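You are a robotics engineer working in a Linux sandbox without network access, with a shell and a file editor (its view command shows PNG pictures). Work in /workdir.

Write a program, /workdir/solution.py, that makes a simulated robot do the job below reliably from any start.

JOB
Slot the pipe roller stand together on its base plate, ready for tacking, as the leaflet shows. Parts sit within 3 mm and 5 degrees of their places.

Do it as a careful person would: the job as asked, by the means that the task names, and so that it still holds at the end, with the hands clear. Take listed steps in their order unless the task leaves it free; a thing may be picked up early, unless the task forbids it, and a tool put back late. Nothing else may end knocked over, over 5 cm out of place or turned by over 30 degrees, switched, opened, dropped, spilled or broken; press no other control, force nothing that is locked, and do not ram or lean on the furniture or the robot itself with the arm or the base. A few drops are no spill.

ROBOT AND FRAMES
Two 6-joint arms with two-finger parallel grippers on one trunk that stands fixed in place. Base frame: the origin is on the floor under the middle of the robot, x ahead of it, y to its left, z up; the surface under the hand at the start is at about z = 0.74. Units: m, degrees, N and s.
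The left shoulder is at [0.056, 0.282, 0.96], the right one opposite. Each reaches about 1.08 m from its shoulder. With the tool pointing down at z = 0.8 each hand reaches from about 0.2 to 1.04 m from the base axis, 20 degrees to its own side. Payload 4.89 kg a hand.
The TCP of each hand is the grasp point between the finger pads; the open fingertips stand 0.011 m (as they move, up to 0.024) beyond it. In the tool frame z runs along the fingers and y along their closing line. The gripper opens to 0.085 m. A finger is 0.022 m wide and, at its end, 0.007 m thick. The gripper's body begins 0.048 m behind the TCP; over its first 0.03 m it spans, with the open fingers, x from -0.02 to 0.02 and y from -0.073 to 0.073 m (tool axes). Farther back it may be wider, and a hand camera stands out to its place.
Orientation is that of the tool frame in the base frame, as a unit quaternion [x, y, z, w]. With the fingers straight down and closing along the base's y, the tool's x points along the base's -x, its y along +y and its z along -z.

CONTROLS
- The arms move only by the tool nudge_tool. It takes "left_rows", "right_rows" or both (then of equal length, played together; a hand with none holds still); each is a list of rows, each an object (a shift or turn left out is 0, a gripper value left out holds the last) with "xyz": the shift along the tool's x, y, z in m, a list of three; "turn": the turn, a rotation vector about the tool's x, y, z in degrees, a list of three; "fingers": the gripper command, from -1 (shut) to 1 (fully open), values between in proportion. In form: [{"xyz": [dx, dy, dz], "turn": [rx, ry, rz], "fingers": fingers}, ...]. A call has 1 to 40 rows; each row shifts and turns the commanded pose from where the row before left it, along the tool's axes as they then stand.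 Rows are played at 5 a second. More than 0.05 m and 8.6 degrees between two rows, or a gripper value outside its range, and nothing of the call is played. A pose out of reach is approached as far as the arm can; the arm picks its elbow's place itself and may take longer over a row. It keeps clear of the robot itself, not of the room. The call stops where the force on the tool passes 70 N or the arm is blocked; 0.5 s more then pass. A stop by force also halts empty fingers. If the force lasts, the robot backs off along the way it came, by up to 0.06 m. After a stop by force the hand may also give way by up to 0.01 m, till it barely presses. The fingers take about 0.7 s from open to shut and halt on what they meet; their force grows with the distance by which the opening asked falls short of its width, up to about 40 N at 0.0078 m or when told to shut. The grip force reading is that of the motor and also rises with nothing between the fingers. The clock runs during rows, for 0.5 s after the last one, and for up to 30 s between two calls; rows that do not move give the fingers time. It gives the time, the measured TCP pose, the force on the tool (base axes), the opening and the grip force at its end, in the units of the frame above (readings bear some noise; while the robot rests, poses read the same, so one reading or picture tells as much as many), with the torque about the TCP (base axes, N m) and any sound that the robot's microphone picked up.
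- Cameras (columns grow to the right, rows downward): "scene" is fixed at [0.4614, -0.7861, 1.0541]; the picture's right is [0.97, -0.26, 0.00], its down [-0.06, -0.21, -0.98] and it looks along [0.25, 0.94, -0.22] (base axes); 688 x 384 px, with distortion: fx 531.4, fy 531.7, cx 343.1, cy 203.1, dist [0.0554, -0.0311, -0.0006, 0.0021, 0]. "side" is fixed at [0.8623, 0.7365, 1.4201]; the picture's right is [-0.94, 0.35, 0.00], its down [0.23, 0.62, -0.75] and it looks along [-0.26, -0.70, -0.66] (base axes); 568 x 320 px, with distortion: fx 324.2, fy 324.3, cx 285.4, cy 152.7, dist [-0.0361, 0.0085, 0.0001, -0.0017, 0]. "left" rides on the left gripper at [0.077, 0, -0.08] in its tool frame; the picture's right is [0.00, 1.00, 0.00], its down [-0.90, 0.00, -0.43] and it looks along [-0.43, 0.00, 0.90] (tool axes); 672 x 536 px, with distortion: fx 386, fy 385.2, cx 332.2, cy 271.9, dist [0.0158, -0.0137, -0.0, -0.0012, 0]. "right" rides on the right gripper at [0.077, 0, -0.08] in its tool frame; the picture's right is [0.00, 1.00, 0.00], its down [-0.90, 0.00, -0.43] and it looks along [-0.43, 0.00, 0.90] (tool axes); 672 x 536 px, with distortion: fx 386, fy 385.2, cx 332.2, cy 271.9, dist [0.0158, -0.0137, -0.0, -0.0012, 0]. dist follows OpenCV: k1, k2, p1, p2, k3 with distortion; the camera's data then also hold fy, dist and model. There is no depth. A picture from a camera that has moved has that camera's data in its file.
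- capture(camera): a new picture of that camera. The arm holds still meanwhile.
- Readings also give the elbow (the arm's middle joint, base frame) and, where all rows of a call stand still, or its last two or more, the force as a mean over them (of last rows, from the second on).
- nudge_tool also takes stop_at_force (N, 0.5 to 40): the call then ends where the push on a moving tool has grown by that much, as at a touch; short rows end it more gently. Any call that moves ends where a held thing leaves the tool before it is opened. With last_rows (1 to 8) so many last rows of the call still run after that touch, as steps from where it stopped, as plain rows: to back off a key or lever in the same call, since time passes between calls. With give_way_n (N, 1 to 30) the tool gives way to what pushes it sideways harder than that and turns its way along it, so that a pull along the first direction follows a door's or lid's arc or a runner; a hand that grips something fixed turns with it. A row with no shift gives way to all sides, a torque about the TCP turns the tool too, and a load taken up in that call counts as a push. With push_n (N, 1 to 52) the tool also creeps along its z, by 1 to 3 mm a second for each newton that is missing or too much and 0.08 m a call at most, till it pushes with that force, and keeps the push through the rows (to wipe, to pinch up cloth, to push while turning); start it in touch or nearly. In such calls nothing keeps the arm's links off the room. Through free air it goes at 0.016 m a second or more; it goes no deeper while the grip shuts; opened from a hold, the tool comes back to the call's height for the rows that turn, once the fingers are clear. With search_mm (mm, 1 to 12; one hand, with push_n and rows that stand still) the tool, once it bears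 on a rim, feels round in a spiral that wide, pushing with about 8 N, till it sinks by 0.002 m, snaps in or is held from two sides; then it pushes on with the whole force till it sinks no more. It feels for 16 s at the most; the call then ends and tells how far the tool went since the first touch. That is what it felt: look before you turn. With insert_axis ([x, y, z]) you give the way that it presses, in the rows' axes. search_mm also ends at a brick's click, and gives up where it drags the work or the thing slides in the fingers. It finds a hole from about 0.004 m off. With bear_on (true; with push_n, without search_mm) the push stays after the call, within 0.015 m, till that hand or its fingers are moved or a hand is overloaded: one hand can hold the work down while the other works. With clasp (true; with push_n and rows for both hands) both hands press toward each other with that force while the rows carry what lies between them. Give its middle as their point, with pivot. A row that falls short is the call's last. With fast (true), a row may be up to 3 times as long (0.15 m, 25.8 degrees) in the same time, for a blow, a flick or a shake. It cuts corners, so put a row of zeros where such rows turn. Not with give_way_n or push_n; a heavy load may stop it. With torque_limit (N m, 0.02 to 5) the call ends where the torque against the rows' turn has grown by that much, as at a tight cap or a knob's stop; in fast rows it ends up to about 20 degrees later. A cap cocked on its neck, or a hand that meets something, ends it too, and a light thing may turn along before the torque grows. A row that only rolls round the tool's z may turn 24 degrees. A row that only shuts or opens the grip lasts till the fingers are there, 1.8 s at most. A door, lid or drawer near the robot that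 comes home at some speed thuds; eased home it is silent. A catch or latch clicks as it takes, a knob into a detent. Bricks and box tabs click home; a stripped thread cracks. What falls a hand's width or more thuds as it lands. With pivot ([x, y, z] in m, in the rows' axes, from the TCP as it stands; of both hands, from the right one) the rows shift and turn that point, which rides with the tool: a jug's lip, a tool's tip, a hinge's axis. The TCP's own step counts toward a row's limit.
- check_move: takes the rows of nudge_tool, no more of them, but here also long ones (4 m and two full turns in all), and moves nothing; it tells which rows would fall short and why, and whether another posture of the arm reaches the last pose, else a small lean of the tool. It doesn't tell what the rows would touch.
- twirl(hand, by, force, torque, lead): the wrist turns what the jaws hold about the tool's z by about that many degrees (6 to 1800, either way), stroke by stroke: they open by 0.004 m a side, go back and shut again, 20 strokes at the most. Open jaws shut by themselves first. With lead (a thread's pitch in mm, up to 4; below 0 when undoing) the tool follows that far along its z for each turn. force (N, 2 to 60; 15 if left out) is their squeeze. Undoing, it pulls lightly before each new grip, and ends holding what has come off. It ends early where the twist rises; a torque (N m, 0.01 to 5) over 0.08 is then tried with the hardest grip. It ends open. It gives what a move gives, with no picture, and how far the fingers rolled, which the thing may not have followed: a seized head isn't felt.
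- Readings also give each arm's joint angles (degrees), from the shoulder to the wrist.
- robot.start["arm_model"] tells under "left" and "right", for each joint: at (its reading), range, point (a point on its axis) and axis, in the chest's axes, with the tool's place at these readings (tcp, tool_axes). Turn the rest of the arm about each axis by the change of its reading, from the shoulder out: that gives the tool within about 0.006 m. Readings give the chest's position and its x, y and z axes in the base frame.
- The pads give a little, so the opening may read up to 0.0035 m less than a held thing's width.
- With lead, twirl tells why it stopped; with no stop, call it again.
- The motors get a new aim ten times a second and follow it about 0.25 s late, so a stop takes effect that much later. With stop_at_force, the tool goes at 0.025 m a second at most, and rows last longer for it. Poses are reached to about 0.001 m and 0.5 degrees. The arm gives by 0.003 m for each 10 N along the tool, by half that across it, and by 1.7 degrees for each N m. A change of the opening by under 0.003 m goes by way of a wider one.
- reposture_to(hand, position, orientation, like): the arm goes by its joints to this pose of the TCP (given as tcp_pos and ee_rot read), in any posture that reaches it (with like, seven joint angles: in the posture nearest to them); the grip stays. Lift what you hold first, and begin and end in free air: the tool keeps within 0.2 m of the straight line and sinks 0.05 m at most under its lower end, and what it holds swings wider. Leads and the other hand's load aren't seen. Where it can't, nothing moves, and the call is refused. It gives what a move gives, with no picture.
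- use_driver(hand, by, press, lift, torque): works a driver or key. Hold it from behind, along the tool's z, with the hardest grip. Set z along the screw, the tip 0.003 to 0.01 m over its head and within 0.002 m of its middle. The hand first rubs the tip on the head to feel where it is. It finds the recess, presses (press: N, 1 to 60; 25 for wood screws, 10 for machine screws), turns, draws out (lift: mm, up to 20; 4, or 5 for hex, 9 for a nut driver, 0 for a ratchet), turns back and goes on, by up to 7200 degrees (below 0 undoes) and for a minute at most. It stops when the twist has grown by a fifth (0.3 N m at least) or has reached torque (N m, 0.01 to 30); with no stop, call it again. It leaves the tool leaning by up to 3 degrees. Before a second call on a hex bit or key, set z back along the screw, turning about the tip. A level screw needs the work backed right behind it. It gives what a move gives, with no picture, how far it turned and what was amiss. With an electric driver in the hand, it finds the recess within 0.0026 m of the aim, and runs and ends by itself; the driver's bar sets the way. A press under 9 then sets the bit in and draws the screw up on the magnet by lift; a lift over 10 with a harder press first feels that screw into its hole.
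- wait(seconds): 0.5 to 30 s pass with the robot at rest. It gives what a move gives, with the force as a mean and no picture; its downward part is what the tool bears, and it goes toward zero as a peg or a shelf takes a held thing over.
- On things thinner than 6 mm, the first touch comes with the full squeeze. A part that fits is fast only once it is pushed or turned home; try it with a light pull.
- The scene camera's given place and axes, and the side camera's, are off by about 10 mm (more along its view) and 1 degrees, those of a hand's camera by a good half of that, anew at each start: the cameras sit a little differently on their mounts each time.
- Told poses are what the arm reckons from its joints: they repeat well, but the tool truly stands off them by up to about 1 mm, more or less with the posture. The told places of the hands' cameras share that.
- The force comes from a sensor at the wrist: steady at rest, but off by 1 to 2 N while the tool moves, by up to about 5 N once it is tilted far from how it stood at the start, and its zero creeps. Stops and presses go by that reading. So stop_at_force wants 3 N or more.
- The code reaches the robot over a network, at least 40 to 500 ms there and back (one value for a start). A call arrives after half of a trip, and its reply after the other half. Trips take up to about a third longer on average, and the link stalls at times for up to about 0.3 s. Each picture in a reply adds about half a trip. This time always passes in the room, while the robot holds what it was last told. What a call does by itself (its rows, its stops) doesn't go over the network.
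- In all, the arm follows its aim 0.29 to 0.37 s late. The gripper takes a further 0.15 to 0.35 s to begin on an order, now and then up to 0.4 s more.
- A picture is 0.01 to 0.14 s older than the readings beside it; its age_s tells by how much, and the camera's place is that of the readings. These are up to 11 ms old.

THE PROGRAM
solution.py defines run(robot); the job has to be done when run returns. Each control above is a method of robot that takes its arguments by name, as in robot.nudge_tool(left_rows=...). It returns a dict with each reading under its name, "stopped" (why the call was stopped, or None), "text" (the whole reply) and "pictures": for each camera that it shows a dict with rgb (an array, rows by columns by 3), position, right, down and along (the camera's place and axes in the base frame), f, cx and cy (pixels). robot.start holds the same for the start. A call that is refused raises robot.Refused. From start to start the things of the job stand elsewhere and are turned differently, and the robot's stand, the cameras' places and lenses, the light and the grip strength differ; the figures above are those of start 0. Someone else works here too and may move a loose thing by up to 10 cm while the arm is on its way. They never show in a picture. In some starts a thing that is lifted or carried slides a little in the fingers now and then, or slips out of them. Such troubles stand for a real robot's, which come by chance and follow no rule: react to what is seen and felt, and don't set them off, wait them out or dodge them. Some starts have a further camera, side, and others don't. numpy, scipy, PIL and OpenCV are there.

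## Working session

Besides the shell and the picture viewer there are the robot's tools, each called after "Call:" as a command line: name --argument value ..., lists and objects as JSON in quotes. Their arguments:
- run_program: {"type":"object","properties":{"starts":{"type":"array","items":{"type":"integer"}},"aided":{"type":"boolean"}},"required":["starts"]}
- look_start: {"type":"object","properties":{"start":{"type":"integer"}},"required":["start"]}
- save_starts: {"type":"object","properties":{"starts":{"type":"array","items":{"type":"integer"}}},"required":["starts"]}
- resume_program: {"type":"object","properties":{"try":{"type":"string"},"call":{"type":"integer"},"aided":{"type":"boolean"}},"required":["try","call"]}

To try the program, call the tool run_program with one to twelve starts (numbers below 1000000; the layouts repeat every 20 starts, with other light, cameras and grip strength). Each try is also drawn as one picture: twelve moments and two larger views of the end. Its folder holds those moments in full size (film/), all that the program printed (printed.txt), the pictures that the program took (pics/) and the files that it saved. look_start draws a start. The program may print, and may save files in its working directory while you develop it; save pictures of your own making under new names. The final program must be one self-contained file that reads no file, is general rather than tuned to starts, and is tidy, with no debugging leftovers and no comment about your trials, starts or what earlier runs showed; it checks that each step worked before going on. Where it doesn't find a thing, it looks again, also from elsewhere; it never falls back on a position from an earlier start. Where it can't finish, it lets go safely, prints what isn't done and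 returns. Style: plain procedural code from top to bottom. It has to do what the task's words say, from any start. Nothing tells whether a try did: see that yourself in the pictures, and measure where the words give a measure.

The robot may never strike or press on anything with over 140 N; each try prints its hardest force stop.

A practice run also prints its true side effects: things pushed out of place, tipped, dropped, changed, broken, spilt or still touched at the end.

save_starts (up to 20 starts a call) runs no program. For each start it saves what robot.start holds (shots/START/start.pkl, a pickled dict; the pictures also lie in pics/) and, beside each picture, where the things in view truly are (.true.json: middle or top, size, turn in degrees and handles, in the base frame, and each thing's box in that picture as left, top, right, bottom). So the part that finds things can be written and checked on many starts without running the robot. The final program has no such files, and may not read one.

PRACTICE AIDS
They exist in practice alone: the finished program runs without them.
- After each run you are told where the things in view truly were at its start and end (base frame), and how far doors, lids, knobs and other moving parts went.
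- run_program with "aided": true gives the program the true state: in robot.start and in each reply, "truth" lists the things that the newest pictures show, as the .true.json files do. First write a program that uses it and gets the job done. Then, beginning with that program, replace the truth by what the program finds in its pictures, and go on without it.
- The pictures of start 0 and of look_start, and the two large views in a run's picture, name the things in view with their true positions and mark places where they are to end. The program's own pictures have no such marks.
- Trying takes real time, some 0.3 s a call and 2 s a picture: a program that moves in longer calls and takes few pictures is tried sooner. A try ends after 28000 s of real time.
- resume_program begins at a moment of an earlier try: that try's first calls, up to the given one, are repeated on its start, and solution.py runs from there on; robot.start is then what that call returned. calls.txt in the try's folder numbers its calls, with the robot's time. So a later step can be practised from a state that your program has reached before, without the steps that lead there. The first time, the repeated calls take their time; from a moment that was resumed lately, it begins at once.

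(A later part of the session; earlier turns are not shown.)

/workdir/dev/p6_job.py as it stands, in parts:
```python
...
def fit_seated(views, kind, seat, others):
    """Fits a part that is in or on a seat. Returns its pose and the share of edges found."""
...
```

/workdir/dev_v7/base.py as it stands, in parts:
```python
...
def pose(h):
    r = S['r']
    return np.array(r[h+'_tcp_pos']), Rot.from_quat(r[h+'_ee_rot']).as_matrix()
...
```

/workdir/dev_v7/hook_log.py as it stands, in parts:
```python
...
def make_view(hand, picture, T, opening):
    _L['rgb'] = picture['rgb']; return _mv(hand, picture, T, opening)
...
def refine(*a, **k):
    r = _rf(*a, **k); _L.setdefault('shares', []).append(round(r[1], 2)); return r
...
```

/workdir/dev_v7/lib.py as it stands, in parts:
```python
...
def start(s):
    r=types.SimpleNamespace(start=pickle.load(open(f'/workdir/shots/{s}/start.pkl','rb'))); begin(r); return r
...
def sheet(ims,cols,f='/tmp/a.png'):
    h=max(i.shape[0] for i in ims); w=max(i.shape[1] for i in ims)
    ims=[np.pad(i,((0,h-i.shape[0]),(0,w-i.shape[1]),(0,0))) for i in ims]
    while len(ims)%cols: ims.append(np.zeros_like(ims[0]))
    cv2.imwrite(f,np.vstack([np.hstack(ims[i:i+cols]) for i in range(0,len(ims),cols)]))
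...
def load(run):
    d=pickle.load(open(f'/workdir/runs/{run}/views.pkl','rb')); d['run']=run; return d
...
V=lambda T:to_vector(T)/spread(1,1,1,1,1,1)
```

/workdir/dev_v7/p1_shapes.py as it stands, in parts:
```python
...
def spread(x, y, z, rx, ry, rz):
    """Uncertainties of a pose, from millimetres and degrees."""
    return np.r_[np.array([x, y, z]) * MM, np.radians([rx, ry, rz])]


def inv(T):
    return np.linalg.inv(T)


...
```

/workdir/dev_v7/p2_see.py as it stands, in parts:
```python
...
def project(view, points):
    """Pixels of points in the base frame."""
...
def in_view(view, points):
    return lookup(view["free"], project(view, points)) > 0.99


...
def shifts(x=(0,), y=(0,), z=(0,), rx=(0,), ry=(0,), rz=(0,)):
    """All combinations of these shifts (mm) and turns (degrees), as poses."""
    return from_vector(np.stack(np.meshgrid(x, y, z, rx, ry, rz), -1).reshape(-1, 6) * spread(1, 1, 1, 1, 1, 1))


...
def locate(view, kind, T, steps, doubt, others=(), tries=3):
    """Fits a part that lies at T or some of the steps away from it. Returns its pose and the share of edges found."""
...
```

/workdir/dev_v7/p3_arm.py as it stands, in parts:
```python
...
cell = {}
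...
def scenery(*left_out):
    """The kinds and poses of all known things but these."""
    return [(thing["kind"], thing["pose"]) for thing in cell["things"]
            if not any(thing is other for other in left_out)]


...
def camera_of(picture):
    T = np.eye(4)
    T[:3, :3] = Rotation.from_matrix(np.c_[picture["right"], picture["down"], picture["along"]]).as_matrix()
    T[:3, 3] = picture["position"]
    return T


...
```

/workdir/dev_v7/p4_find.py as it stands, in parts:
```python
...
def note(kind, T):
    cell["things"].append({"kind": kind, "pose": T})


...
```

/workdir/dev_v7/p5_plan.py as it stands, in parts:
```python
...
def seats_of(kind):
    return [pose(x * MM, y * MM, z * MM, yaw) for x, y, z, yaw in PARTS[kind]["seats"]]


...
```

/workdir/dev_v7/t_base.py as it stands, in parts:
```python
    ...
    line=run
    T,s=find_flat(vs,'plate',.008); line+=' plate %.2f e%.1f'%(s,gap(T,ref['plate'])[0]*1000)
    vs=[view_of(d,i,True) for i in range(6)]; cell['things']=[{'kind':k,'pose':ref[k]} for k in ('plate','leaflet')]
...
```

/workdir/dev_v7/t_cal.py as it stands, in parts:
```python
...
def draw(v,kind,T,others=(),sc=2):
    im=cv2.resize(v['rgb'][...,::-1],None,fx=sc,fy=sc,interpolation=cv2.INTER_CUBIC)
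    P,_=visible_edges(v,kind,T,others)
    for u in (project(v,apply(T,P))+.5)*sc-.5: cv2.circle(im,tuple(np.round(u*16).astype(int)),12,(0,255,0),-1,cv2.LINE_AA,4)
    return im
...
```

Call:
run_program --starts '[1000,1001,1002,1003,1004,1005,1006,1007,1008,1009,1010,1011]'

```text
start 1000: the program ran to its end; ended at 1085 s after 398 calls; force stops 0; side effects: none; picture: runs/022_start1000/film.png
truly, at the start (base frame, m): slotted base plate middle [0.669, 0.126, 0.744], turned 17.0 degrees; cross web middle [0.626, 0.35, 0.775], turned -90.0 degrees; cross web middle [0.668, 0.35, 0.775], turned -90.0 degrees; cross web middle [0.71, 0.35, 0.775], turned -90.0 degrees; notched side cheek middle [0.752, 0.35, 0.787], turned -90.0 degrees; notched side cheek middle [0.794, 0.35, 0.787], turned -90.0 degrees; orange roller middle [0.77, -0.199, 0.777], turned -90.0 degrees; loop handle middle [0.655, -0.175, 0.779], turned -90.0 degrees; orange roller middle [0.77, -0.309, 0.777], turned -90.0 degrees; loop handle middle [0.655, -0.23, 0.779], turned -90.0 degrees; coppered weld nut middle [0.757, -0.073, 0.747], turned -86.0 degrees; coppered weld nut middle [0.674, -0.023, 0.747], turned -108.0 degrees; coppered weld nut middle [0.584, -0.056, 0.747], turned 146.0 degrees; coppered weld nut middle [0.551, -0.16, 0.747], turned -69.0 degrees
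truly, at the end (base frame, m): slotted base plate middle [0.669, 0.126, 0.744], turned 17.0 degrees; cross web middle [0.745, 0.15, 0.766], turned 107.0 degrees; cross web middle [0.668, 0.126, 0.766], turned 107.0 degrees; cross web middle [0.592, 0.102, 0.766], turned 107.0 degrees; notched side cheek middle [0.66, 0.153, 0.778], turned -163.0 degrees; notched side cheek middle [0.677, 0.099, 0.778], turned -163.0 degrees; orange roller middle [0.623, 0.112, 0.803], turned -163.0 degrees; loop handle middle [0.785, 0.162, 0.775], turned -163.0 degrees; orange roller middle [0.714, 0.141, 0.803], turned -162.0 degrees; loop handle middle [0.553, 0.089, 0.775], turned -163.0 degrees; coppered weld nut middle [0.57, 0.033, 0.751], turned -103.0 degrees; coppered weld nut middle [0.768, 0.218, 0.751], turned -164.0 degrees; coppered weld nut middle [0.535, 0.146, 0.751], turned 137.0 degrees; coppered weld nut middle [0.802, 0.106, 0.751], turned -103.0 degrees

start 1001: the program ran to its end; ended at 1197 s after 437 calls; force stops 0; side effects: none; picture: runs/022_start1001/film.png
truly, at the start (base frame, m): slotted base plate middle [0.804, 0.062, 0.744], turned 20.0 degrees; cross web middle [0.726, 0.35, 0.775], turned -90.0 degrees; cross web middle [0.768, 0.35, 0.775], turned -90.0 degrees; cross web middle [0.81, 0.35, 0.775], turned -90.0 degrees; notched side cheek middle [0.852, 0.35, 0.787], turned -90.0 degrees; notched side cheek middle [0.894, 0.35, 0.787], turned -90.0 degrees; orange roller middle [0.87, -0.199, 0.777], turned -90.0 degrees; loop handle middle [0.755, -0.175, 0.779], turned -90.0 degrees; orange roller middle [0.87, -0.309, 0.777], turned -90.0 degrees; loop handle middle [0.755, -0.23, 0.779], turned -90.0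 degrees; coppered weld nut middle [0.932, -0.091, 0.747], turned -68.0 degrees; coppered weld nut middle [0.653, -0.373, 0.747], turned -37.0 degrees; coppered weld nut middle [0.825, -0.448, 0.747], turned 171.0 degrees; coppered weld nut middle [0.911, -0.378, 0.747], turned -150.0 degrees
truly, at the end (base frame, m): slotted base plate middle [0.804, 0.062, 0.744], turned 20.0 degrees; cross web middle [0.88, 0.089, 0.766], turned -70.0 degrees; cross web middle [0.805, 0.062, 0.766], turned -70.0 degrees; cross web middle [0.729, 0.035, 0.766], turned -70.0 degrees; notched side cheek middle [0.795, 0.089, 0.778], turned 20.0 degrees; notched side cheek middle [0.814, 0.036, 0.778], turned 20.0 degrees; orange roller middle [0.759, 0.047, 0.803], turned -160.0 degrees; loop handle middle [0.919, 0.103, 0.775], turned -160.0 degrees; orange roller middle [0.85, 0.079, 0.803], turned -160.0 degrees; loop handle middle [0.69, 0.021, 0.775], turned -160.0 degrees; coppered weld nut middle [0.939, 0.047, 0.751], turned -41.0 degrees; coppered weld nut middle [0.67, 0.077, 0.751], turned -40.0 degrees; coppered weld nut middle [0.709, -0.034, 0.751], turned 140.0 degrees

start 1002: the program ran to its end; ended at 1400 s after 573 calls; force stops 0; side effects: none; picture: runs/022_start1002/film.png
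truly, at the start (base frame, m): slotted base plate middle [0.779, 0.103, 0.744], turned -71.0 degrees; cross web middle [0.676, 0.4, 0.775], turned -90.0 degrees; cross web middle [0.718, 0.4, 0.775], turned -90.0 degrees; cross web middle [0.76, 0.4, 0.775], turned -90.0 degrees; notched side cheek middle [0.802, 0.4, 0.787], turned -90.0 degrees; notched side cheek middle [0.844, 0.4, 0.787], turned -90.0 degrees; orange roller middle [0.82, -0.149, 0.777], turned -90.0 degrees; loop handle middle [0.705, -0.125, 0.779], turned -90.0 degrees; orange roller middle [0.82, -0.259, 0.777], turned -90.0 degrees; loop handle middle [0.705, -0.18, 0.779], turned -90.0 degrees; coppered weld nut middle [0.809, 0.041, 0.755], turned -14.0 degrees; coppered weld nut middle [0.611, -0.284, 0.747], turned -132.0 degrees; coppered weld nut middle [0.938, -0.135, 0.747], turned -83.0 degrees; coppered weld nut middle [0.759, -0.051, 0.755], turned -33.0 degrees
truly, at the end (base frame, m): slotted base plate middle [0.778, 0.105, 0.744], turned -72.0 degrees; cross web middle [0.753, 0.181, 0.766], turned -162.0 degrees; cross web middle [0.803, 0.029, 0.766], turned -162.0 degrees; cross web middle [0.778, 0.105, 0.766], turned -162.0 degrees; notched side cheek middle [0.805, 0.114, 0.778], turned 108.0 degrees; notched side cheek middle [0.752, 0.096, 0.778], turned 108.0 degrees; orange roller middle [0.762, 0.15, 0.803], turned -71.0 degrees; loop handle middle [0.74, 0.221, 0.775], turned -72.0 degrees; orange roller middle [0.792, 0.06, 0.803], turned -72.0 degrees; loop handle middle [0.817, -0.011, 0.775], turned -72.0 degrees; coppered weld nut middle [0.684, 0.202, 0.751], turned -11.0 degrees; coppered weld nut middle [0.796, 0.24, 0.751], turned -72.0 degrees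; coppered weld nut middle [0.873, 0.008, 0.751], turned 49.0 degrees; coppered weld nut middle [0.761, -0.03, 0.751], turned -11.0 degrees

start 1003: the program ran to its end; ended at 1016 s after 400 calls; force stops 0; side effects: none; picture: runs/022_start1003/film.png
truly, at the start (base frame, m): slotted base plate middle [0.701, 0.067, 0.744], turned -98.0 degrees; cross web middle [0.676, 0.35, 0.775], turned -90.0 degrees; cross web middle [0.718, 0.35, 0.775], turned -90.0 degrees; cross web middle [0.76, 0.35, 0.775], turned -90.0 degrees; notched side cheek middle [0.802, 0.35, 0.787], turned -90.0 degrees; notched side cheek middle [0.844, 0.35, 0.787], turned -90.0 degrees; orange roller middle [0.82, -0.199, 0.777], turned -90.0 degrees; loop handle middle [0.705, -0.175, 0.779], turned -90.0 degrees; orange roller middle [0.82, -0.309, 0.777], turned -90.0 degrees; loop handle middle [0.705, -0.23, 0.779], turned -90.0 degrees; coppered weld nut middle [0.556, -0.269, 0.747], turned 131.0 degrees; coppered weld nut middle [0.812, -0.446, 0.747], turned 138.0 degrees; coppered weld nut middle [0.83, -0.128, 0.747], turned -31.0 degrees; coppered weld nut middle [0.898, -0.281, 0.747], turned -153.0 degrees
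truly, at the end (base frame, m): slotted base plate middle [0.701, 0.067, 0.744], turned -98.0 degrees; cross web middle [0.689, -0.012, 0.766], turned -8.0 degrees; cross web middle [0.701, 0.067, 0.766], turned -8.0 degrees; cross web middle [0.713, 0.146, 0.766], turned -8.0 degrees; notched side cheek middle [0.673, 0.071, 0.778], turned 82.0 degrees; notched side cheek middle [0.729, 0.063, 0.778], turned 82.0 degrees; orange roller middle [0.694, 0.02, 0.803], turned -98.0 degrees; loop handle middle [0.719, 0.188, 0.775], turned -99.0 degrees; orange roller middle [0.708, 0.115, 0.803], turned -98.0 degrees; loop handle middle [0.683, -0.054, 0.775], turned -98.0 degrees; coppered weld nut middle [0.661, 0.196, 0.751], turned 142.0 degrees; coppered weld nut middle [0.741, -0.063, 0.751], turned 142.0 degrees; coppered weld nut middle [0.777, 0.179, 0.751], turned 21.0 degrees; coppered weld nut middle [0.624, -0.046, 0.751], turned -159.0 degrees

start 1004: the program ran to its end; ended at 997 s after 402 calls; force stops 0; side effects: none; picture: runs/022_start1004/film.png
truly, at the start (base frame, m): slotted base plate middle [0.657, 0.009, 0.744], turned 90.0 degrees; cross web middle [0.626, 0.3, 0.775], turned -90.0 degrees; cross web middle [0.668, 0.3, 0.775], turned -90.0 degrees; cross web middle [0.71, 0.3, 0.775], turned -90.0 degrees; notched side cheek middle [0.752, 0.3, 0.787], turned -90.0 degrees; notched side cheek middle [0.794, 0.3, 0.787], turned -90.0 degrees; orange roller middle [0.77, -0.249, 0.777], turned -90.0 degrees; loop handle middle [0.655, -0.225, 0.779], turned -90.0 degrees; orange roller middle [0.77, -0.359, 0.777], turned -90.0 degrees; loop handle middle [0.655, -0.28, 0.779], turned -90.0 degrees;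 coppered weld nut middle [0.521, -0.119, 0.747], turned 122.0 degrees; coppered weld nut middle [0.557, -0.482, 0.747], turned 18.0 degrees; coppered weld nut middle [0.853, -0.48, 0.747], turned -47.0 degrees; coppered weld nut middle [0.501, -0.328, 0.747], turned 0.0 degrees; roller stand leaflet middle [0.971, 0.059, 0.873], turned -102.0 degrees
truly, at the end (base frame, m): slotted base plate middle [0.657, 0.009, 0.744], turned 90.0 degrees; cross web middle [0.657, 0.089, 0.766], turned -180.0 degrees; cross web middle [0.657, -0.071, 0.766], turned 180.0 degrees; cross web middle [0.657, 0.009, 0.766], turned 180.0 degrees; notched side cheek middle [0.629, 0.009, 0.778], turned 90.0 degrees; notched side cheek middle [0.685, 0.009, 0.778], turned 90.0 degrees; orange roller middle [0.657, 0.058, 0.803], turned -90.0 degrees; loop handle middle [0.657, -0.113, 0.775], turned -90.0 degrees; orange roller middle [0.657, -0.038, 0.803], turned -90.0 degrees; loop handle middle [0.657, 0.131, 0.775], turned -90.0 degrees; coppered weld nut middle [0.716, -0.112, 0.751], turned 150.0 degrees; coppered weld nut middle [0.598, 0.131, 0.751], turned 30.0 degrees; coppered weld nut middle [0.598, -0.113, 0.751], turned -30.0 degrees; coppered weld nut middle [0.715, 0.131, 0.751], turned -29.0 degrees

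start 1005: the program ran to its end; ended at 1022 s after 428 calls; force stops 0; side effects: none; picture: runs/022_start1005/film.png
truly, at the start (base frame, m): slotted base plate middle [0.789, 0.028, 0.744], turned -88.0 degrees; cross web middle [0.676, 0.3, 0.775], turned -90.0 degrees; cross web middle [0.718, 0.3, 0.775], turned -90.0 degrees; cross web middle [0.76, 0.3, 0.775], turned -90.0 degrees; notched side cheek middle [0.802, 0.3, 0.787], turned -90.0 degrees; notched side cheek middle [0.844, 0.3, 0.787], turned -90.0 degrees; orange roller middle [0.82, -0.249, 0.777], turned -90.0 degrees; loop handle middle [0.705, -0.225, 0.779], turned -90.0 degrees; orange roller middle [0.82, -0.359, 0.777], turned -90.0 degrees; loop handle middle [0.705, -0.28, 0.779], turned -90.0 degrees; coppered weld nut middle [0.857, -0.157, 0.747], turned 66.0 degrees; coppered weld nut middle [0.772, 0.018, 0.755], turned 52.0 degrees; coppered weld nut middle [0.773, -0.498, 0.747], turned 164.0 degrees; coppered weld nut middle [0.887, -0.323, 0.747], turned 112.0 degrees
truly, at the end (base frame, m): slotted base plate middle [0.789, 0.028, 0.744], turned -88.0 degrees; cross web middle [0.791, -0.052, 0.766], turned 2.0 degrees; cross web middle [0.789, 0.028, 0.766], turned 2.0 degrees; cross web middle [0.786, 0.108, 0.766], turned 2.0 degrees; notched side cheek middle [0.817, 0.029, 0.779], turned -88.0 degrees; notched side cheek middle [0.761, 0.027, 0.778], turned -88.0 degrees; orange roller middle [0.787, 0.076, 0.803], turned -88.0 degrees; loop handle middle [0.785, 0.149, 0.775], turned -88.0 degrees; orange roller middle [0.789, -0.02, 0.803], turned -88.0 degrees; loop handle middle [0.793, -0.094, 0.775], turned -88.0 degrees;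 coppered weld nut middle [0.734, -0.096, 0.751], turned 92.0 degrees; coppered weld nut middle [0.726, 0.148, 0.751], turned 32.0 degrees; coppered weld nut middle [0.852, -0.092, 0.751], turned 152.0 degrees; coppered weld nut middle [0.844, 0.152, 0.751], turned 92.0 degrees

start 1006: the program ran to its end; ended at 1502 s after 570 calls; force stops 0; side effects: none; picture: runs/022_start1006/film.png
truly, at the start (base frame, m): slotted base plate middle [0.611, 0.175, 0.744], turned -87.0 degrees; cross web middle [0.526, 0.45, 0.775], turned -90.0 degrees; cross web middle [0.568, 0.45, 0.775], turned -90.0 degrees; cross web middle [0.61, 0.45, 0.775], turned -90.0 degrees; notched side cheek middle [0.652, 0.45, 0.787], turned -90.0 degrees; notched side cheek middle [0.694, 0.45, 0.787], turned -90.0 degrees; orange roller middle [0.67, -0.099, 0.777], turned -90.0 degrees; loop handle middle [0.555, -0.075, 0.779], turned -90.0 degrees; orange roller middle [0.67, -0.209, 0.777], turned -90.0 degrees; loop handle middle [0.555, -0.13, 0.779], turned -90.0 degrees; coppered weld nut middle [0.419, 0.131, 0.747], turned -106.0 degrees; coppered weld nut middle [0.549, -0.359, 0.747], turned -138.0 degrees; coppered weld nut middle [0.46, -0.234, 0.747], turned 10.0 degrees; coppered weld nut middle [0.715, -0.005, 0.747], turned -6.0 degrees; roller stand leaflet middle [0.916, 0.139, 0.873], turned -103.0 degrees
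truly, at the end (base frame, m): slotted base plate middle [0.611, 0.175, 0.744], turned -87.0 degrees; cross web middle [0.615, 0.095, 0.766], turned 3.0 degrees; cross web middle [0.606, 0.255, 0.766], turned 3.0 degrees; cross web middle [0.61, 0.175, 0.766], turned 3.0 degrees; notched side cheek middle [0.638, 0.176, 0.778], turned -87.0 degrees; notched side cheek middle [0.583, 0.173, 0.778], turned -87.0 degrees; orange roller middle [0.608, 0.223, 0.803], turned -87.0 degrees; loop handle middle [0.618, 0.053, 0.775], turned -87.0 degrees; orange roller middle [0.613, 0.127, 0.803], turned -87.0 degrees; loop handle middle [0.604, 0.296, 0.775], turned -87.0 degrees; coppered weld nut middle [0.558, 0.05, 0.751], turned -86.0 degrees; coppered weld nut middle [0.677, 0.056, 0.751], turned -147.0 degrees; coppered weld nut middle [0.545, 0.294, 0.751], turned 33.0 degrees; coppered weld nut middle [0.662, 0.3, 0.751], turned 34.0 degrees

start 1007: the program ran to its end; ended at 1045 s after 398 calls; force stops 0; side effects: none; picture: runs/022_start1007/film.png
truly, at the start (base frame, m): slotted base plate middle [0.605, 0.059, 0.744], turned 3.0 degrees; cross web middle [0.576, 0.3, 0.775], turned -90.0 degrees; cross web middle [0.618, 0.3, 0.775], turned -90.0 degrees; cross web middle [0.66, 0.3, 0.775], turned -90.0 degrees; notched side cheek middle [0.702, 0.3, 0.787], turned -90.0 degrees; notched side cheek middle [0.744, 0.3, 0.787], turned -90.0 degrees; orange roller middle [0.72, -0.249, 0.777], turned -90.0 degrees; loop handle middle [0.605, -0.225, 0.779], turned -90.0 degrees; orange roller middle [0.72, -0.359, 0.777], turned -90.0 degrees; loop handle middle [0.605, -0.28, 0.779], turned -90.0 degrees; coppered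 weld nut middle [0.849, -0.142, 0.747], turned -7.0 degrees; coppered weld nut middle [0.682, -0.06, 0.747], turned 17.0 degrees; coppered weld nut middle [0.638, -0.131, 0.747], turned -158.0 degrees; coppered weld nut middle [0.635, -0.066, 0.747], turned -107.0 degrees
truly, at the end (base frame, m): slotted base plate middle [0.605, 0.059, 0.744], turned 3.0 degrees; cross web middle [0.605, 0.059, 0.766], turned 93.0 degrees; cross web middle [0.525, 0.055, 0.766], turned 93.0 degrees; cross web middle [0.685, 0.063, 0.766], turned 93.0 degrees; notched side cheek middle [0.603, 0.087, 0.778], turned -177.0 degrees; notched side cheek middle [0.606, 0.031, 0.778], turned -177.0 degrees; orange roller middle [0.653, 0.061, 0.803], turned -177.0 degrees; loop handle middle [0.727, 0.065, 0.775], turned -177.0 degrees; orange roller middle [0.557, 0.056, 0.803], turned -177.0 degrees; loop handle middle [0.483, 0.053, 0.775], turned -177.0 degrees; coppered weld nut middle [0.486, -0.006, 0.751], turned -57.0 degrees; coppered weld nut middle [0.73, 0.006, 0.751], turned 3.0 degrees; coppered weld nut middle [0.48, 0.112, 0.751], turned -177.0 degrees; coppered weld nut middle [0.724, 0.124, 0.751], turned -117.0 degrees

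start 1008: the program ran to its end; ended at 1575 s after 602 calls; force stops 0; side effects: none; picture: runs/022_start1008/film.png
truly, at the start (base frame, m): slotted base plate middle [0.669, 0.178, 0.744], turned -179.0 degrees; cross web middle [0.626, 0.45, 0.775], turned -90.0 degrees; cross web middle [0.668, 0.45, 0.775], turned -90.0 degrees; cross web middle [0.71, 0.45, 0.775], turned -90.0 degrees; notched side cheek middle [0.752, 0.45, 0.787], turned -90.0 degrees; notched side cheek middle [0.794, 0.45, 0.787], turned -90.0 degrees; orange roller middle [0.77, -0.099, 0.777], turned -90.0 degrees; loop handle middle [0.655, -0.075, 0.779], turned -90.0 degrees; orange roller middle [0.77, -0.209, 0.777], turned -90.0 degrees; loop handle middle [0.655, -0.13, 0.779], turned -90.0 degrees; coppered weld nut middle [0.905, -0.1, 0.747], turned -92.0 degrees; coppered weld nut middle [0.759, -0.293, 0.747], turned 98.0 degrees; coppered weld nut middle [0.744, 0.045, 0.747], turned -154.0 degrees; coppered weld nut middle [0.652, 0.046, 0.747], turned 48.0 degrees
truly, at the end (base frame, m): slotted base plate middle [0.669, 0.177, 0.744], turned -179.0 degrees; cross web middle [0.749, 0.178, 0.766], turned 91.0 degrees; cross web middle [0.589, 0.176, 0.766], turned 91.0 degrees; cross web middle [0.669, 0.178, 0.766], turned 91.0 degrees; notched side cheek middle [0.668, 0.205, 0.778], turned -179.0 degrees; notched side cheek middle [0.669, 0.149, 0.778], turned -179.0 degrees; orange roller middle [0.716, 0.178, 0.803], turned 1.0 degrees; loop handle middle [0.791, 0.18, 0.775], turned -179.0 degrees; orange roller middle [0.621, 0.177, 0.803], turned -179.0 degrees; loop handle middle [0.547, 0.176, 0.775], turned -179.0 degrees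; coppered weld nut middle [0.548, 0.117, 0.751], turned -179.0 degrees; coppered weld nut middle [0.546, 0.234, 0.751], turned -119.0 degrees; coppered weld nut middle [0.79, 0.239, 0.751], turned -180.0 degrees; coppered weld nut middle [0.792, 0.12, 0.751], turned 1.0 degrees

start 1009: the program ran to its end; ended at 1026 s after 402 calls; force stops 0; side effects: none; picture: runs/022_start1009/film.png
truly, at the start (base frame, m): slotted base plate middle [0.704, 0.007, 0.744], turned -17.0 degrees; cross web middle [0.626, 0.3, 0.775], turned -90.0 degrees; cross web middle [0.668, 0.3, 0.775], turned -90.0 degrees; cross web middle [0.71, 0.3, 0.775], turned -90.0 degrees; notched side cheek middle [0.752, 0.3, 0.787], turned -90.0 degrees; notched side cheek middle [0.794, 0.3, 0.787], turned -90.0 degrees; orange roller middle [0.77, -0.249, 0.777], turned -90.0 degrees; loop handle middle [0.655, -0.225, 0.779], turned -90.0 degrees; orange roller middle [0.77, -0.359, 0.777], turned -90.0 degrees; loop handle middle [0.655, -0.28, 0.779], turned -90.0 degrees; coppered weld nut middle [0.82, -0.476, 0.747], turned -33.0 degrees; coppered weld nut middle [0.787, 0.036, 0.755], turned -37.0 degrees; coppered weld nut middle [0.766, -0.091, 0.755], turned 155.0 degrees; coppered weld nut middle [0.952, -0.294, 0.747], turned -172.0 degrees
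truly, at the end (base frame, m): slotted base plate middle [0.704, 0.007, 0.744], turned -17.0 degrees; cross web middle [0.628, 0.031, 0.766], turned -107.0 degrees; cross web middle [0.78, -0.016, 0.766], turned -107.0 degrees; cross web middle [0.704, 0.007, 0.766], turned -107.0 degrees; notched side cheek middle [0.712, 0.034, 0.779], turned 163.0 degrees; notched side cheek middle [0.696, -0.019, 0.779], turned 163.0 degrees; orange roller middle [0.657, 0.021, 0.803], turned -17.0 degrees; loop handle middle [0.821, -0.028, 0.775], turned -17.0 degrees; orange roller middle [0.749, -0.007, 0.803], turned -17.0 degrees; loop handle middle [0.587, 0.043, 0.775], turned -17.0 degrees; coppered weld nut middle [0.803, -0.084, 0.751], turned -17.0 degrees; coppered weld nut middle [0.604, 0.099, 0.751], turned -17.0 degrees; coppered weld nut middle [0.569, -0.013, 0.751], turned 163.0 degrees; coppered weld nut middle [0.837, 0.028, 0.751], turned 162.0 degrees

start 1010: the program ran to its end; ended at 1016 s after 400 calls; force stops 0; side effects: none; picture: runs/022_start1010/film.png
truly, at the start (base frame, m): slotted base plate middle [0.747, 0.105, 0.744], turned -68.0 degrees; cross web middle [0.626, 0.4, 0.775], turned -90.0 degrees; cross web middle [0.668, 0.4, 0.775], turned -90.0 degrees; cross web middle [0.71, 0.4, 0.775], turned -90.0 degrees; notched side cheek middle [0.752, 0.4, 0.787], turned -90.0 degrees; notched side cheek middle [0.794, 0.4, 0.787], turned -90.0 degrees; orange roller middle [0.77, -0.149, 0.777], turned -90.0 degrees; loop handle middle [0.655, -0.125, 0.779], turned -90.0 degrees; orange roller middle [0.77, -0.259, 0.777], turned -90.0 degrees; loop handle middle [0.655, -0.18, 0.779], turned -90.0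 degrees; coppered weld nut middle [0.748, -0.021, 0.755], turned -146.0 degrees; coppered weld nut middle [0.563, 0.024, 0.747], turned 13.0 degrees; coppered weld nut middle [0.563, -0.106, 0.747], turned 66.0 degrees; coppered weld nut middle [0.894, -0.237, 0.747], turned -64.0 degrees
truly, at the end (base frame, m): slotted base plate middle [0.747, 0.105, 0.744], turned -68.0 degrees; cross web middle [0.717, 0.179, 0.766], turned -158.0 degrees; cross web middle [0.777, 0.031, 0.766], turned -158.0 degrees; cross web middle [0.748, 0.105, 0.766], turned -158.0 degrees; notched side cheek middle [0.773, 0.116, 0.779], turned 112.0 degrees; notched side cheek middle [0.721, 0.094, 0.779], turned 112.0 degrees; orange roller middle [0.765, 0.061, 0.803], turned -68.0 degrees; loop handle middle [0.702, 0.218, 0.775], turned -68.0 degrees; orange roller middle [0.729, 0.15, 0.803], turned -68.0 degrees; loop handle middle [0.793, -0.008, 0.775], turned -68.0 degrees; coppered weld nut middle [0.647, 0.196, 0.751], turned -128.0 degrees; coppered weld nut middle [0.757, 0.24, 0.751], turned 52.0 degrees; coppered weld nut middle [0.738, -0.03, 0.751], turned 112.0 degrees; coppered weld nut middle [0.848, 0.014, 0.751], turned -68.0 degrees

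start 1011: the program ran to its end; ended at 1591 s after 556 calls; force stops 0; side effects: none; picture: runs/022_start1011/film.png
truly, at the start (base frame, m): slotted base plate middle [0.806, 0.071, 0.744], turned 96.0 degrees; cross web middle [0.676, 0.35, 0.775], turned -90.0 degrees; cross web middle [0.718, 0.35, 0.775], turned -90.0 degrees; cross web middle [0.76, 0.35, 0.775], turned -90.0 degrees; notched side cheek middle [0.802, 0.35, 0.787], turned -90.0 degrees; notched side cheek middle [0.844, 0.35, 0.787], turned -90.0 degrees; orange roller middle [0.82, -0.199, 0.777], turned -90.0 degrees; loop handle middle [0.705, -0.175, 0.779], turned -90.0 degrees; orange roller middle [0.82, -0.309, 0.777], turned -90.0 degrees; loop handle middle [0.705, -0.23, 0.779], turned -90.0 degrees; coppered weld nut middle [0.675, 0.014, 0.747], turned -57.0 degrees; coppered weld nut middle [0.64, -0.047, 0.747], turned 148.0 degrees; coppered weld nut middle [0.774, -0.412, 0.747], turned 95.0 degrees; coppered weld nut middle [0.56, -0.273, 0.747], turned -56.0 degrees
truly, at the end (base frame, m): slotted base plate middle [0.805, 0.07, 0.744], turned 96.0 degrees; cross web middle [0.796, 0.15, 0.766], turned 6.0 degrees; cross web middle [0.814, -0.009, 0.766], turned 6.0 degrees; cross web middle [0.805, 0.07, 0.766], turned 6.0 degrees; notched side cheek middle [0.833, 0.074, 0.778], turned -84.0 degrees; notched side cheek middle [0.777, 0.067, 0.778], turned -84.0 degrees; orange roller middle [0.801, 0.118, 0.803], turned -83.0 degrees; loop handle middle [0.792, 0.192, 0.775], turned -84.0 degrees; orange roller middle [0.809, 0.023, 0.803], turned -83.0 degrees; loop handle middle [0.817, -0.051, 0.775], turned -84.0 degrees; coppered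 weld nut middle [0.733, 0.185, 0.751], turned -23.0 degrees; coppered weld nut middle [0.85, 0.198, 0.751], turned 96.0 degrees; coppered weld nut middle [0.877, -0.044, 0.751], turned 97.0 degrees; coppered weld nut middle [0.759, -0.057, 0.751], turned -24.0 degrees
```

```bash
cd /workdir/runs; ls 022_start1001 | head; ls 022_start1001/pics | tail -12; head -5 022_start1001/calls.txt | cut -c1-200; for r in 022_*; do echo "$r printed: $(cat $r/printed.txt | tr '\n' ' ' | cut -c1-100) | $(grep -c -i 'left the tool' $r/calls.txt) left-tool, $(grep -c -i 'thud' $r/calls.txt) thud, $(grep -c -i 'search_mm' $r/calls.txt) search"; done
```

```text
calls.txt
film
film.png
pics
printed.txt
solution.py
479_left.json
479_left.png
481_left.json
481_left.png
483_left.json
483_left.png
485_left.json
485_left.png
487_left.json
487_left.png
489_left.json
489_left.png
1 3.7 s nudge_tool
2 6.8 s nudge_tool
3 7.2 s capture
4 10.5 s nudge_tool
5 11.0 s capture
022_start1000 printed:  | 0 left-tool, 0 thud, 0 search
022_start1001 printed:  | 0 left-tool, 0 thud, 0 search
022_start1002 printed:  | 0 left-tool, 0 thud, 0 search
022_start1003 printed:  | 0 left-tool, 0 thud, 0 search
022_start1004 printed:  | 0 left-tool, 0 thud, 0 search
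022_start1005 printed:  | 0 left-tool, 0 thud, 0 search
022_start1006 printed:  | 0 left-tool, 0 thud, 0 search
022_start1007 printed:  | 0 left-tool, 0 thud, 0 search
022_start1008 printed:  | 0 left-tool, 0 thud, 0 search
022_start1009 printed:  | 0 left-tool, 0 thud, 0 search
022_start1010 printed:  | 0 left-tool, 0 thud, 0 search
022_start1011 printed:  | 0 left-tool, 0 thud, 0 search
```

View /workdir/runs/022_start1001/film.png

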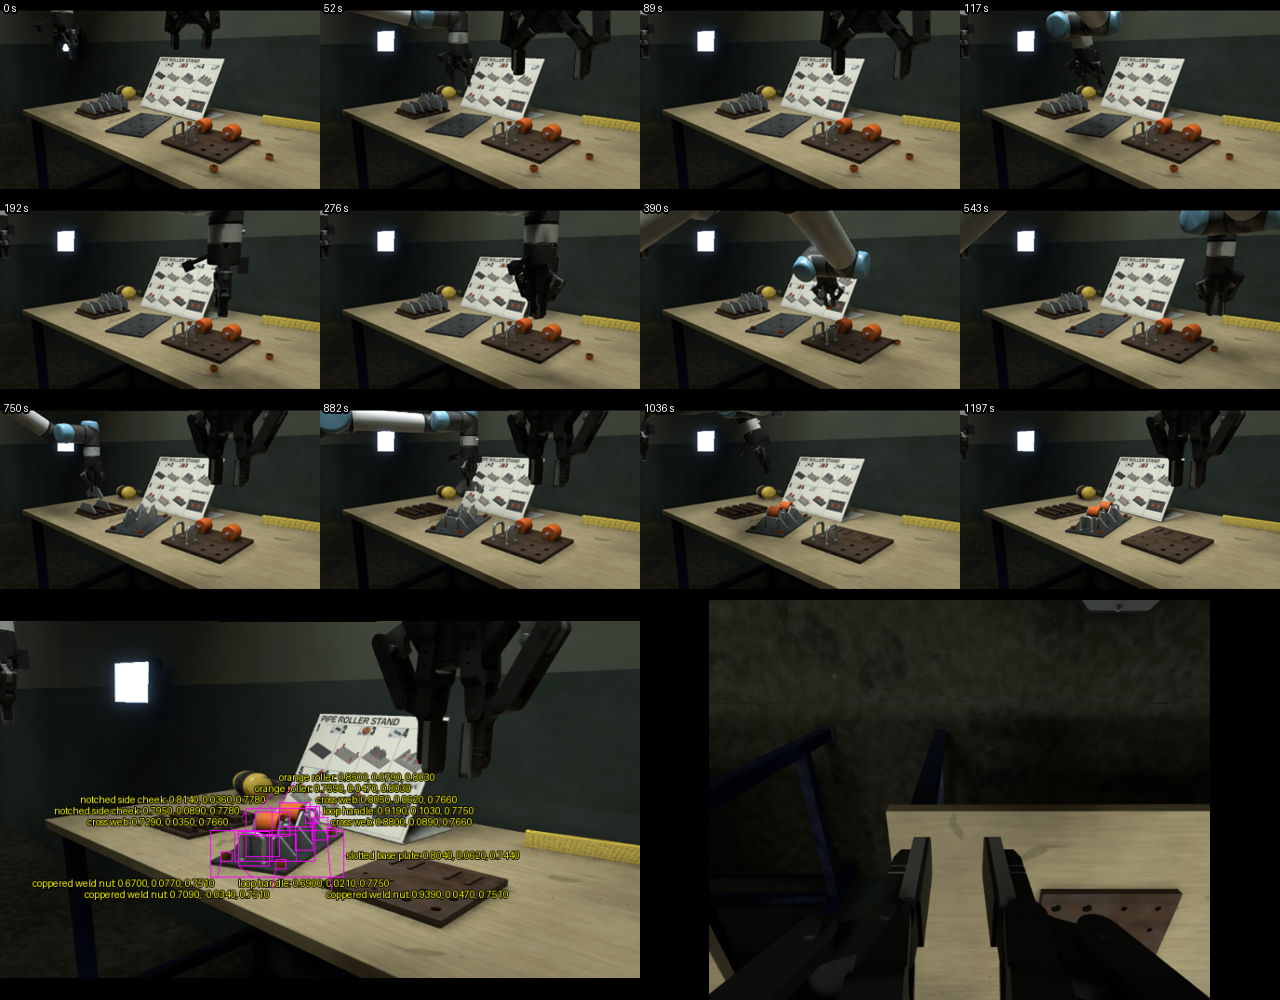

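```bash
cd /workdir/runs; cat 022_start1001/pics/489_left.json | cut -c1-700; ls 022_start1001/film; python - <<'EOF'
import cv2,numpy as np,glob
f=sorted(glob.glob('/workdir/runs/022_start1001/pics/*_left.png'))[-4:]
im=[cv2.imread(x)[:400] for x in f]
cv2.imwrite('/tmp/a.png',np.vstack([np.hstack(im[:2]),np.hstack(im[2:])]))
EOF
sort -k4 022_start1002/calls.txt | awk '{print $4,$5,$6,$7,$8}' | uniq -c
```

```text
{"position": [0.7507, -0.0332, 0.9566], "right": [-0.7105, 0.7037, 0.0003], "down": [0.478, 0.4824, 0.734], "along": [0.5164, 0.5216, -0.6792], "f": 386.0, "cx": 332.2, "cy": 271.9, "fy": 385.2, "dist": [0.0158, -0.0137, -0.0, -0.0012, 0], "model": "radial", "age_s": 0.033}
00_0s.png
01_52s.png
02_89s.png
03_117s.png
04_192s.png
05_276s.png
06_390s.png
07_543s.png
08_750s.png
09_882s.png
10_1036s.png
11_1197s.png
    137 capture    
    436 nudge_tool    
```

View /tmp/a.png

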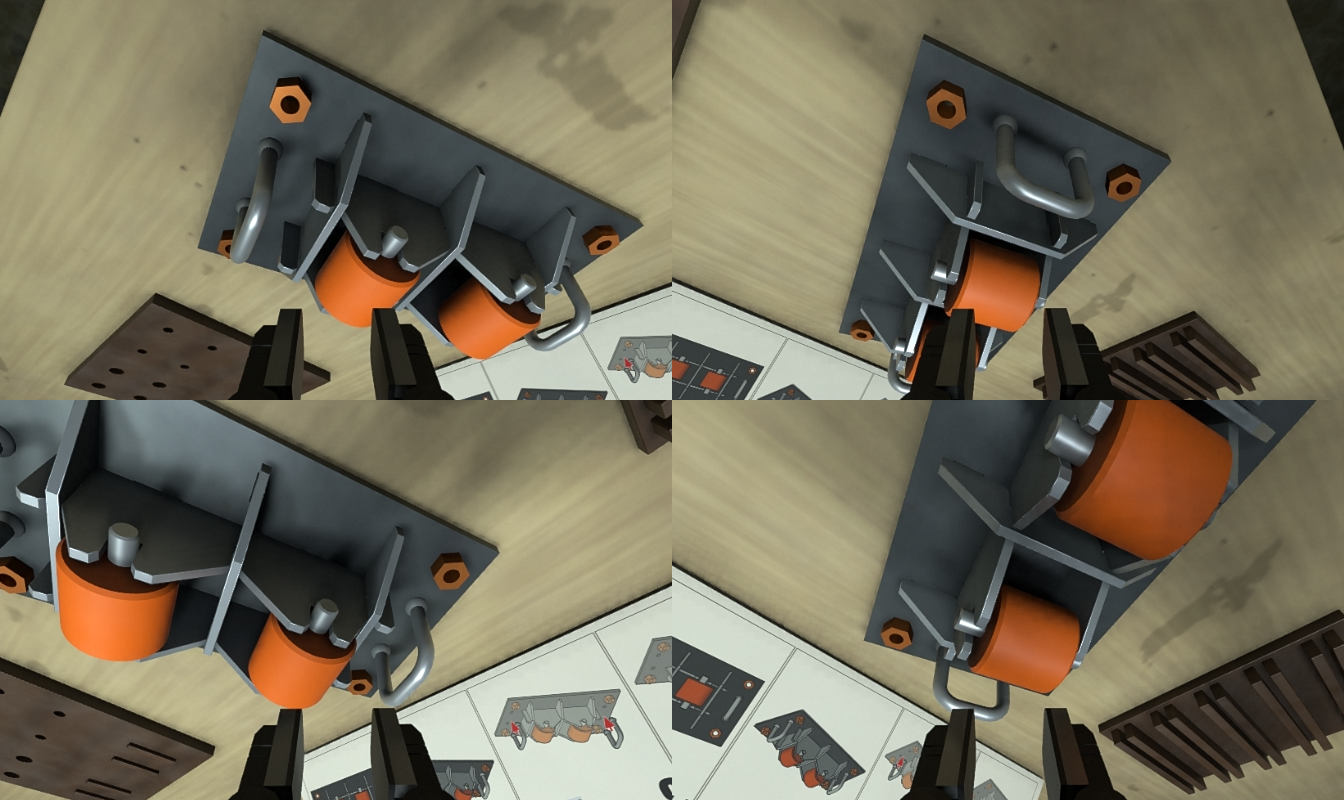

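```bash
cd /workdir/dev; cat > t_post.py <<'EOF'
from lib import *
import sys
def pics(run):
    out=[]
    for f in sorted(glob.glob(f'/workdir/runs/{run}/pics/*_left.json')+glob.glob(f'/workdir/runs/{run}/pics/*_right.json'),key=lambda f:int(os.path.basename(f).split('_')[0])):
        j=json.load(open(f)); j['file']=f[:-5]+'.png'; j['hand']='left' if 'left' in os.path.basename(f) else 'right'; j['n']=int(os.path.basename(f).split('_')[0])
        if j['n']>0: out.append(j)
    return out
if __name__=='__main__':
  for run in sys.argv[1:]:
    P=pics(run); T=[float(l.split()[1]) for l in open(f'/workdir/runs/{run}/calls.txt') if 'capture' in l]
    high=[i for i,p in enumerate(P) if p['position'][2]>1.13 and p['along'][2]<-.85 and i>6 and all(q['position'][2]>1.1 for q in P[i:i+5]) and P[i-1]['position'][2]<1.13]
    print(run,len(P),len(T),[(i,P[i]['n'],T[i]) for i in high])
EOF
python t_post.py $(cd ../runs; ls -d 022_*); python - <<'EOF'
import sys; sys.path.insert(0,'/workdir/dev')
from t_post import *
start(0); P=pics('022_start1001'); plate=pose(.804,.062,.748,20); note('plate',plate); vs=[]
for k,j in (('web',0),('web',1),('web',2),('cheek',0),('cheek',1),('roller',0),('roller',1),('handle',0),('handle',1)): note(k,plate@seats_of(k)[j])
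for p in P[-4:]:
    p['rgb']=cv2.imread(p['file'])[...,::-1]; h=p['hand']; v=make_view(h,p,camera_of(p)@inv(cell['mount'][h]),.022)
    span=np.arange(-12,12.1,1.5); T,s=locate(v,'plate',plate,shifts(x=span,y=span,z=(-6,-3,0,3,6),rz=(-1,0,1)),spread(10,10,10,2,2,3),scenery(cell['things'][0]))
    v['camera']=plate@inv(T)@v['camera']; print('plate share %.2f'%s); vs.append(v)
for s in seats_of('nut'):
    T,sh=fit_seated(vs,'nut',plate@s,scenery()); print((plate@s)[:2,3],V(inv(plate@s)@T),'%.2f'%sh)
EOF
```

```text
022_start1000 101 101 []
022_start1001 112 112 [(50, 214, 493.1)]
022_start1002 137 137 [(48, 204, 409.2), (113, 555, 1242.5), (121, 581, 1294.1)]
022_start1003 101 101 []
022_start1004 101 101 []
022_start1005 104 104 []
022_start1006 141 141 [(33, 127, 270.8), (52, 216, 467.6), (67, 273, 589.8)]
022_start1007 101 101 []
022_start1008 150 150 [(44, 184, 392.8), (55, 228, 504.8), (64, 261, 574.9), (82, 334, 757.6)]
022_start1009 101 101 []
022_start1010 101 101 []
022_start1011 156 156 [(96, 447, 1023.8), (109, 486, 1154.1), (112, 493, 1167.8), (115, 500, 1184.6), (133, 543, 1396.7)]
plate share 0.72
plate share 0.78
plate share 0.62
plate share 0.74
[ 0.71 -0.04] [ 0.52  0.02  0.21 -0.5  -0.26  0.94] 0.70
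[0.67 0.08] [-0.22 -0.42  0.08 -0.37  0.29 -0.15] 0.87
[0.94 0.05] [-0.23  1.09  0.65 -0.09 -0.35  0.2 ] 0.80
[0.9  0.16] [ 0.13  3.34  5.55  1.63 -0.55 -1.21] 0.65
```

```bash
cd /workdir/dev; cat > /tmp/n.py <<'EOF'
import sys; sys.path.insert(0,'/workdir/dev')
from t_post import *
start(0); P=pics('022_start1001'); plate=pose(.804,.062,.748,20); note('plate',plate); vs=[]
seat=plate@seats_of('nut')[3]; ims=[]
for i,p in enumerate(P):
    if i<54: continue
    c=np.array(p['position']); d=np.linalg.norm(c-seat[:3,3])
    if d>.33: continue
    p['rgb']=cv2.imread(p['file'])[...,::-1]; h=p['hand']; v=make_view(h,p,camera_of(p)@inv(cell['mount'][h]),.022)
    if not in_view(v,seat[None,:3,3])[0]: continue
    span=np.arange(-12,12.1,1.5); T,s=locate(v,'plate',plate,shifts(x=span,y=span,z=(-6,-3,0,3,6),rz=(-1,0,1)),spread(10,10,10,2,2,3))
    if s<.5: continue
    v['camera']=plate@inv(T)@v['camera']; U,sh,_=refine([v],'nut',seat,spread(1,1,.1,1,1,20),scenery(),(2,1.5,1,1))
    print(i,'plate %.2f'%s,V(inv(seat)@U),'%.2f'%sh)
    u=(project(v,seat[:3,3]+[0,0,.005])*4).astype(int); im=np.pad(draw(v,[('nut',seat)],scenery(),sc=4,gain=1.3),((120,120),(120,120),(0,0)))[u[1]:u[1]+240,u[0]:u[0]+240].copy(); cv2.putText(im,str(i),(3,18),0,.6,(255,255,255)); ims.append(im)
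sheet(ims[:5]+ims[-5:],5)
EOF
python /tmp/n.py
```

```text
59 plate 0.80 [ 0.11 -0.2   0.    0.09 -0.01  0.21] 0.18
60 plate 0.86 [ 0.07  0.02  0.    0.   -0.03 -0.25] 0.34
61 plate 0.83 [-0.11 -0.01  0.   -0.04  0.12 -1.47] 0.94
62 plate 0.77 [ 0.05 -0.01  0.   -0.03 -0.05  0.01] 0.96
66 plate 0.76 [-0.06  0.01  0.    0.09  0.03 -0.38] 0.95
71 plate 0.68 [-0.04  0.05  0.    0.05  0.14 -0.03] 0.92
74 plate 0.64 [-0.15  0.01  0.   -0.3   0.03 -0.47] 0.87
75 plate 0.68 [-0.09  0.05  0.   -0.1   0.07 -0.47] 0.89
76 plate 0.65 [-0.05 -0.04  0.    0.09  0.02 -0.24] 0.96
84 plate 0.59 [-0.04  0.14  0.   -0.1   0.12 -0.34] 0.81
85 plate 0.59 [-0.02  0.02 -0.    0.07  0.19 -0.63] 0.79
86 plate 0.54 [-0.01 -0.15  0.    0.16  0.17 -1.27] 0.88
87 plate 0.59 [ 0.08 -0.16  0.    0.09  0.02 -0.  ] 0.58
89 plate 0.64 [-0.1   0.06  0.   -0.03  0.   -0.47] 0.85
94 plate 0.58 [-0.08  0.12  0.   -0.26  0.24 -0.66] 0.76
95 plate 0.63 [-0.07  0.07  0.   -0.25  0.3  -0.15] 0.80
107 plate 0.53 [ 0.08 -0.05  0.   -0.03  0.1   0.16] 0.82
```

View /tmp/a.png

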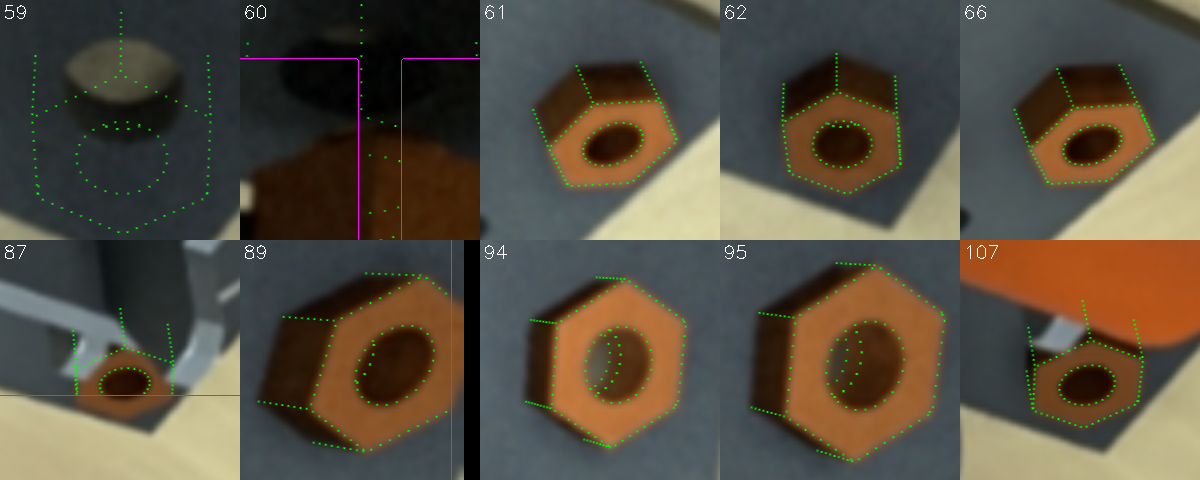

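```bash
cd /workdir; ls; wc -l solution.py; md5sum solution.py; python -m py_compile solution.py && echo ok; cat dev/t_post.py; ls -d */ | head -50
```

```text
__pycache__
dev
dev_v1
dev_v2
dev_v3
dev_v4
dev_v5
dev_v6
dev_v7
layouts.txt
pics
runs
shots
solution.py
start0
1658 solution.py
a483ac3842193544726ac8a44ec3eb74  solution.py
ok
from lib import *
import sys
def pics(run):
    out=[]
    for f in sorted(glob.glob(f'/workdir/runs/{run}/pics/*_left.json')+glob.glob(f'/workdir/runs/{run}/pics/*_right.json'),key=lambda f:int(os.path.basename(f).split('_')[0])):
        j=json.load(open(f)); j['file']=f[:-5]+'.png'; j['hand']='left' if 'left' in os.path.basename(f) else 'right'; j['n']=int(os.path.basename(f).split('_')[0])
        if j['n']>0: out.append(j)
    return out
if __name__=='__main__':
  for run in sys.argv[1:]:
    P=pics(run); T=[float(l.split()[1]) for l in open(f'/workdir/runs/{run}/calls.txt') if 'capture' in l]
    high=[i for i,p in enumerate(P) if p['position'][2]>1.13 and p['along'][2]<-.85 and i>6 and all(q['position'][2]>1.1 for q in P[i:i+5]) and P[i-1]['position'][2]<1.13]
    print(run,len(P),len(T),[(i,P[i]['n'],T[i]) for i in high])
__pycache__/
dev/
dev_v1/
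dev_v2/
dev_v3/
dev_v4/
dev_v5/
dev_v6/
dev_v7/
pics/
runs/
shots/
start0/
```

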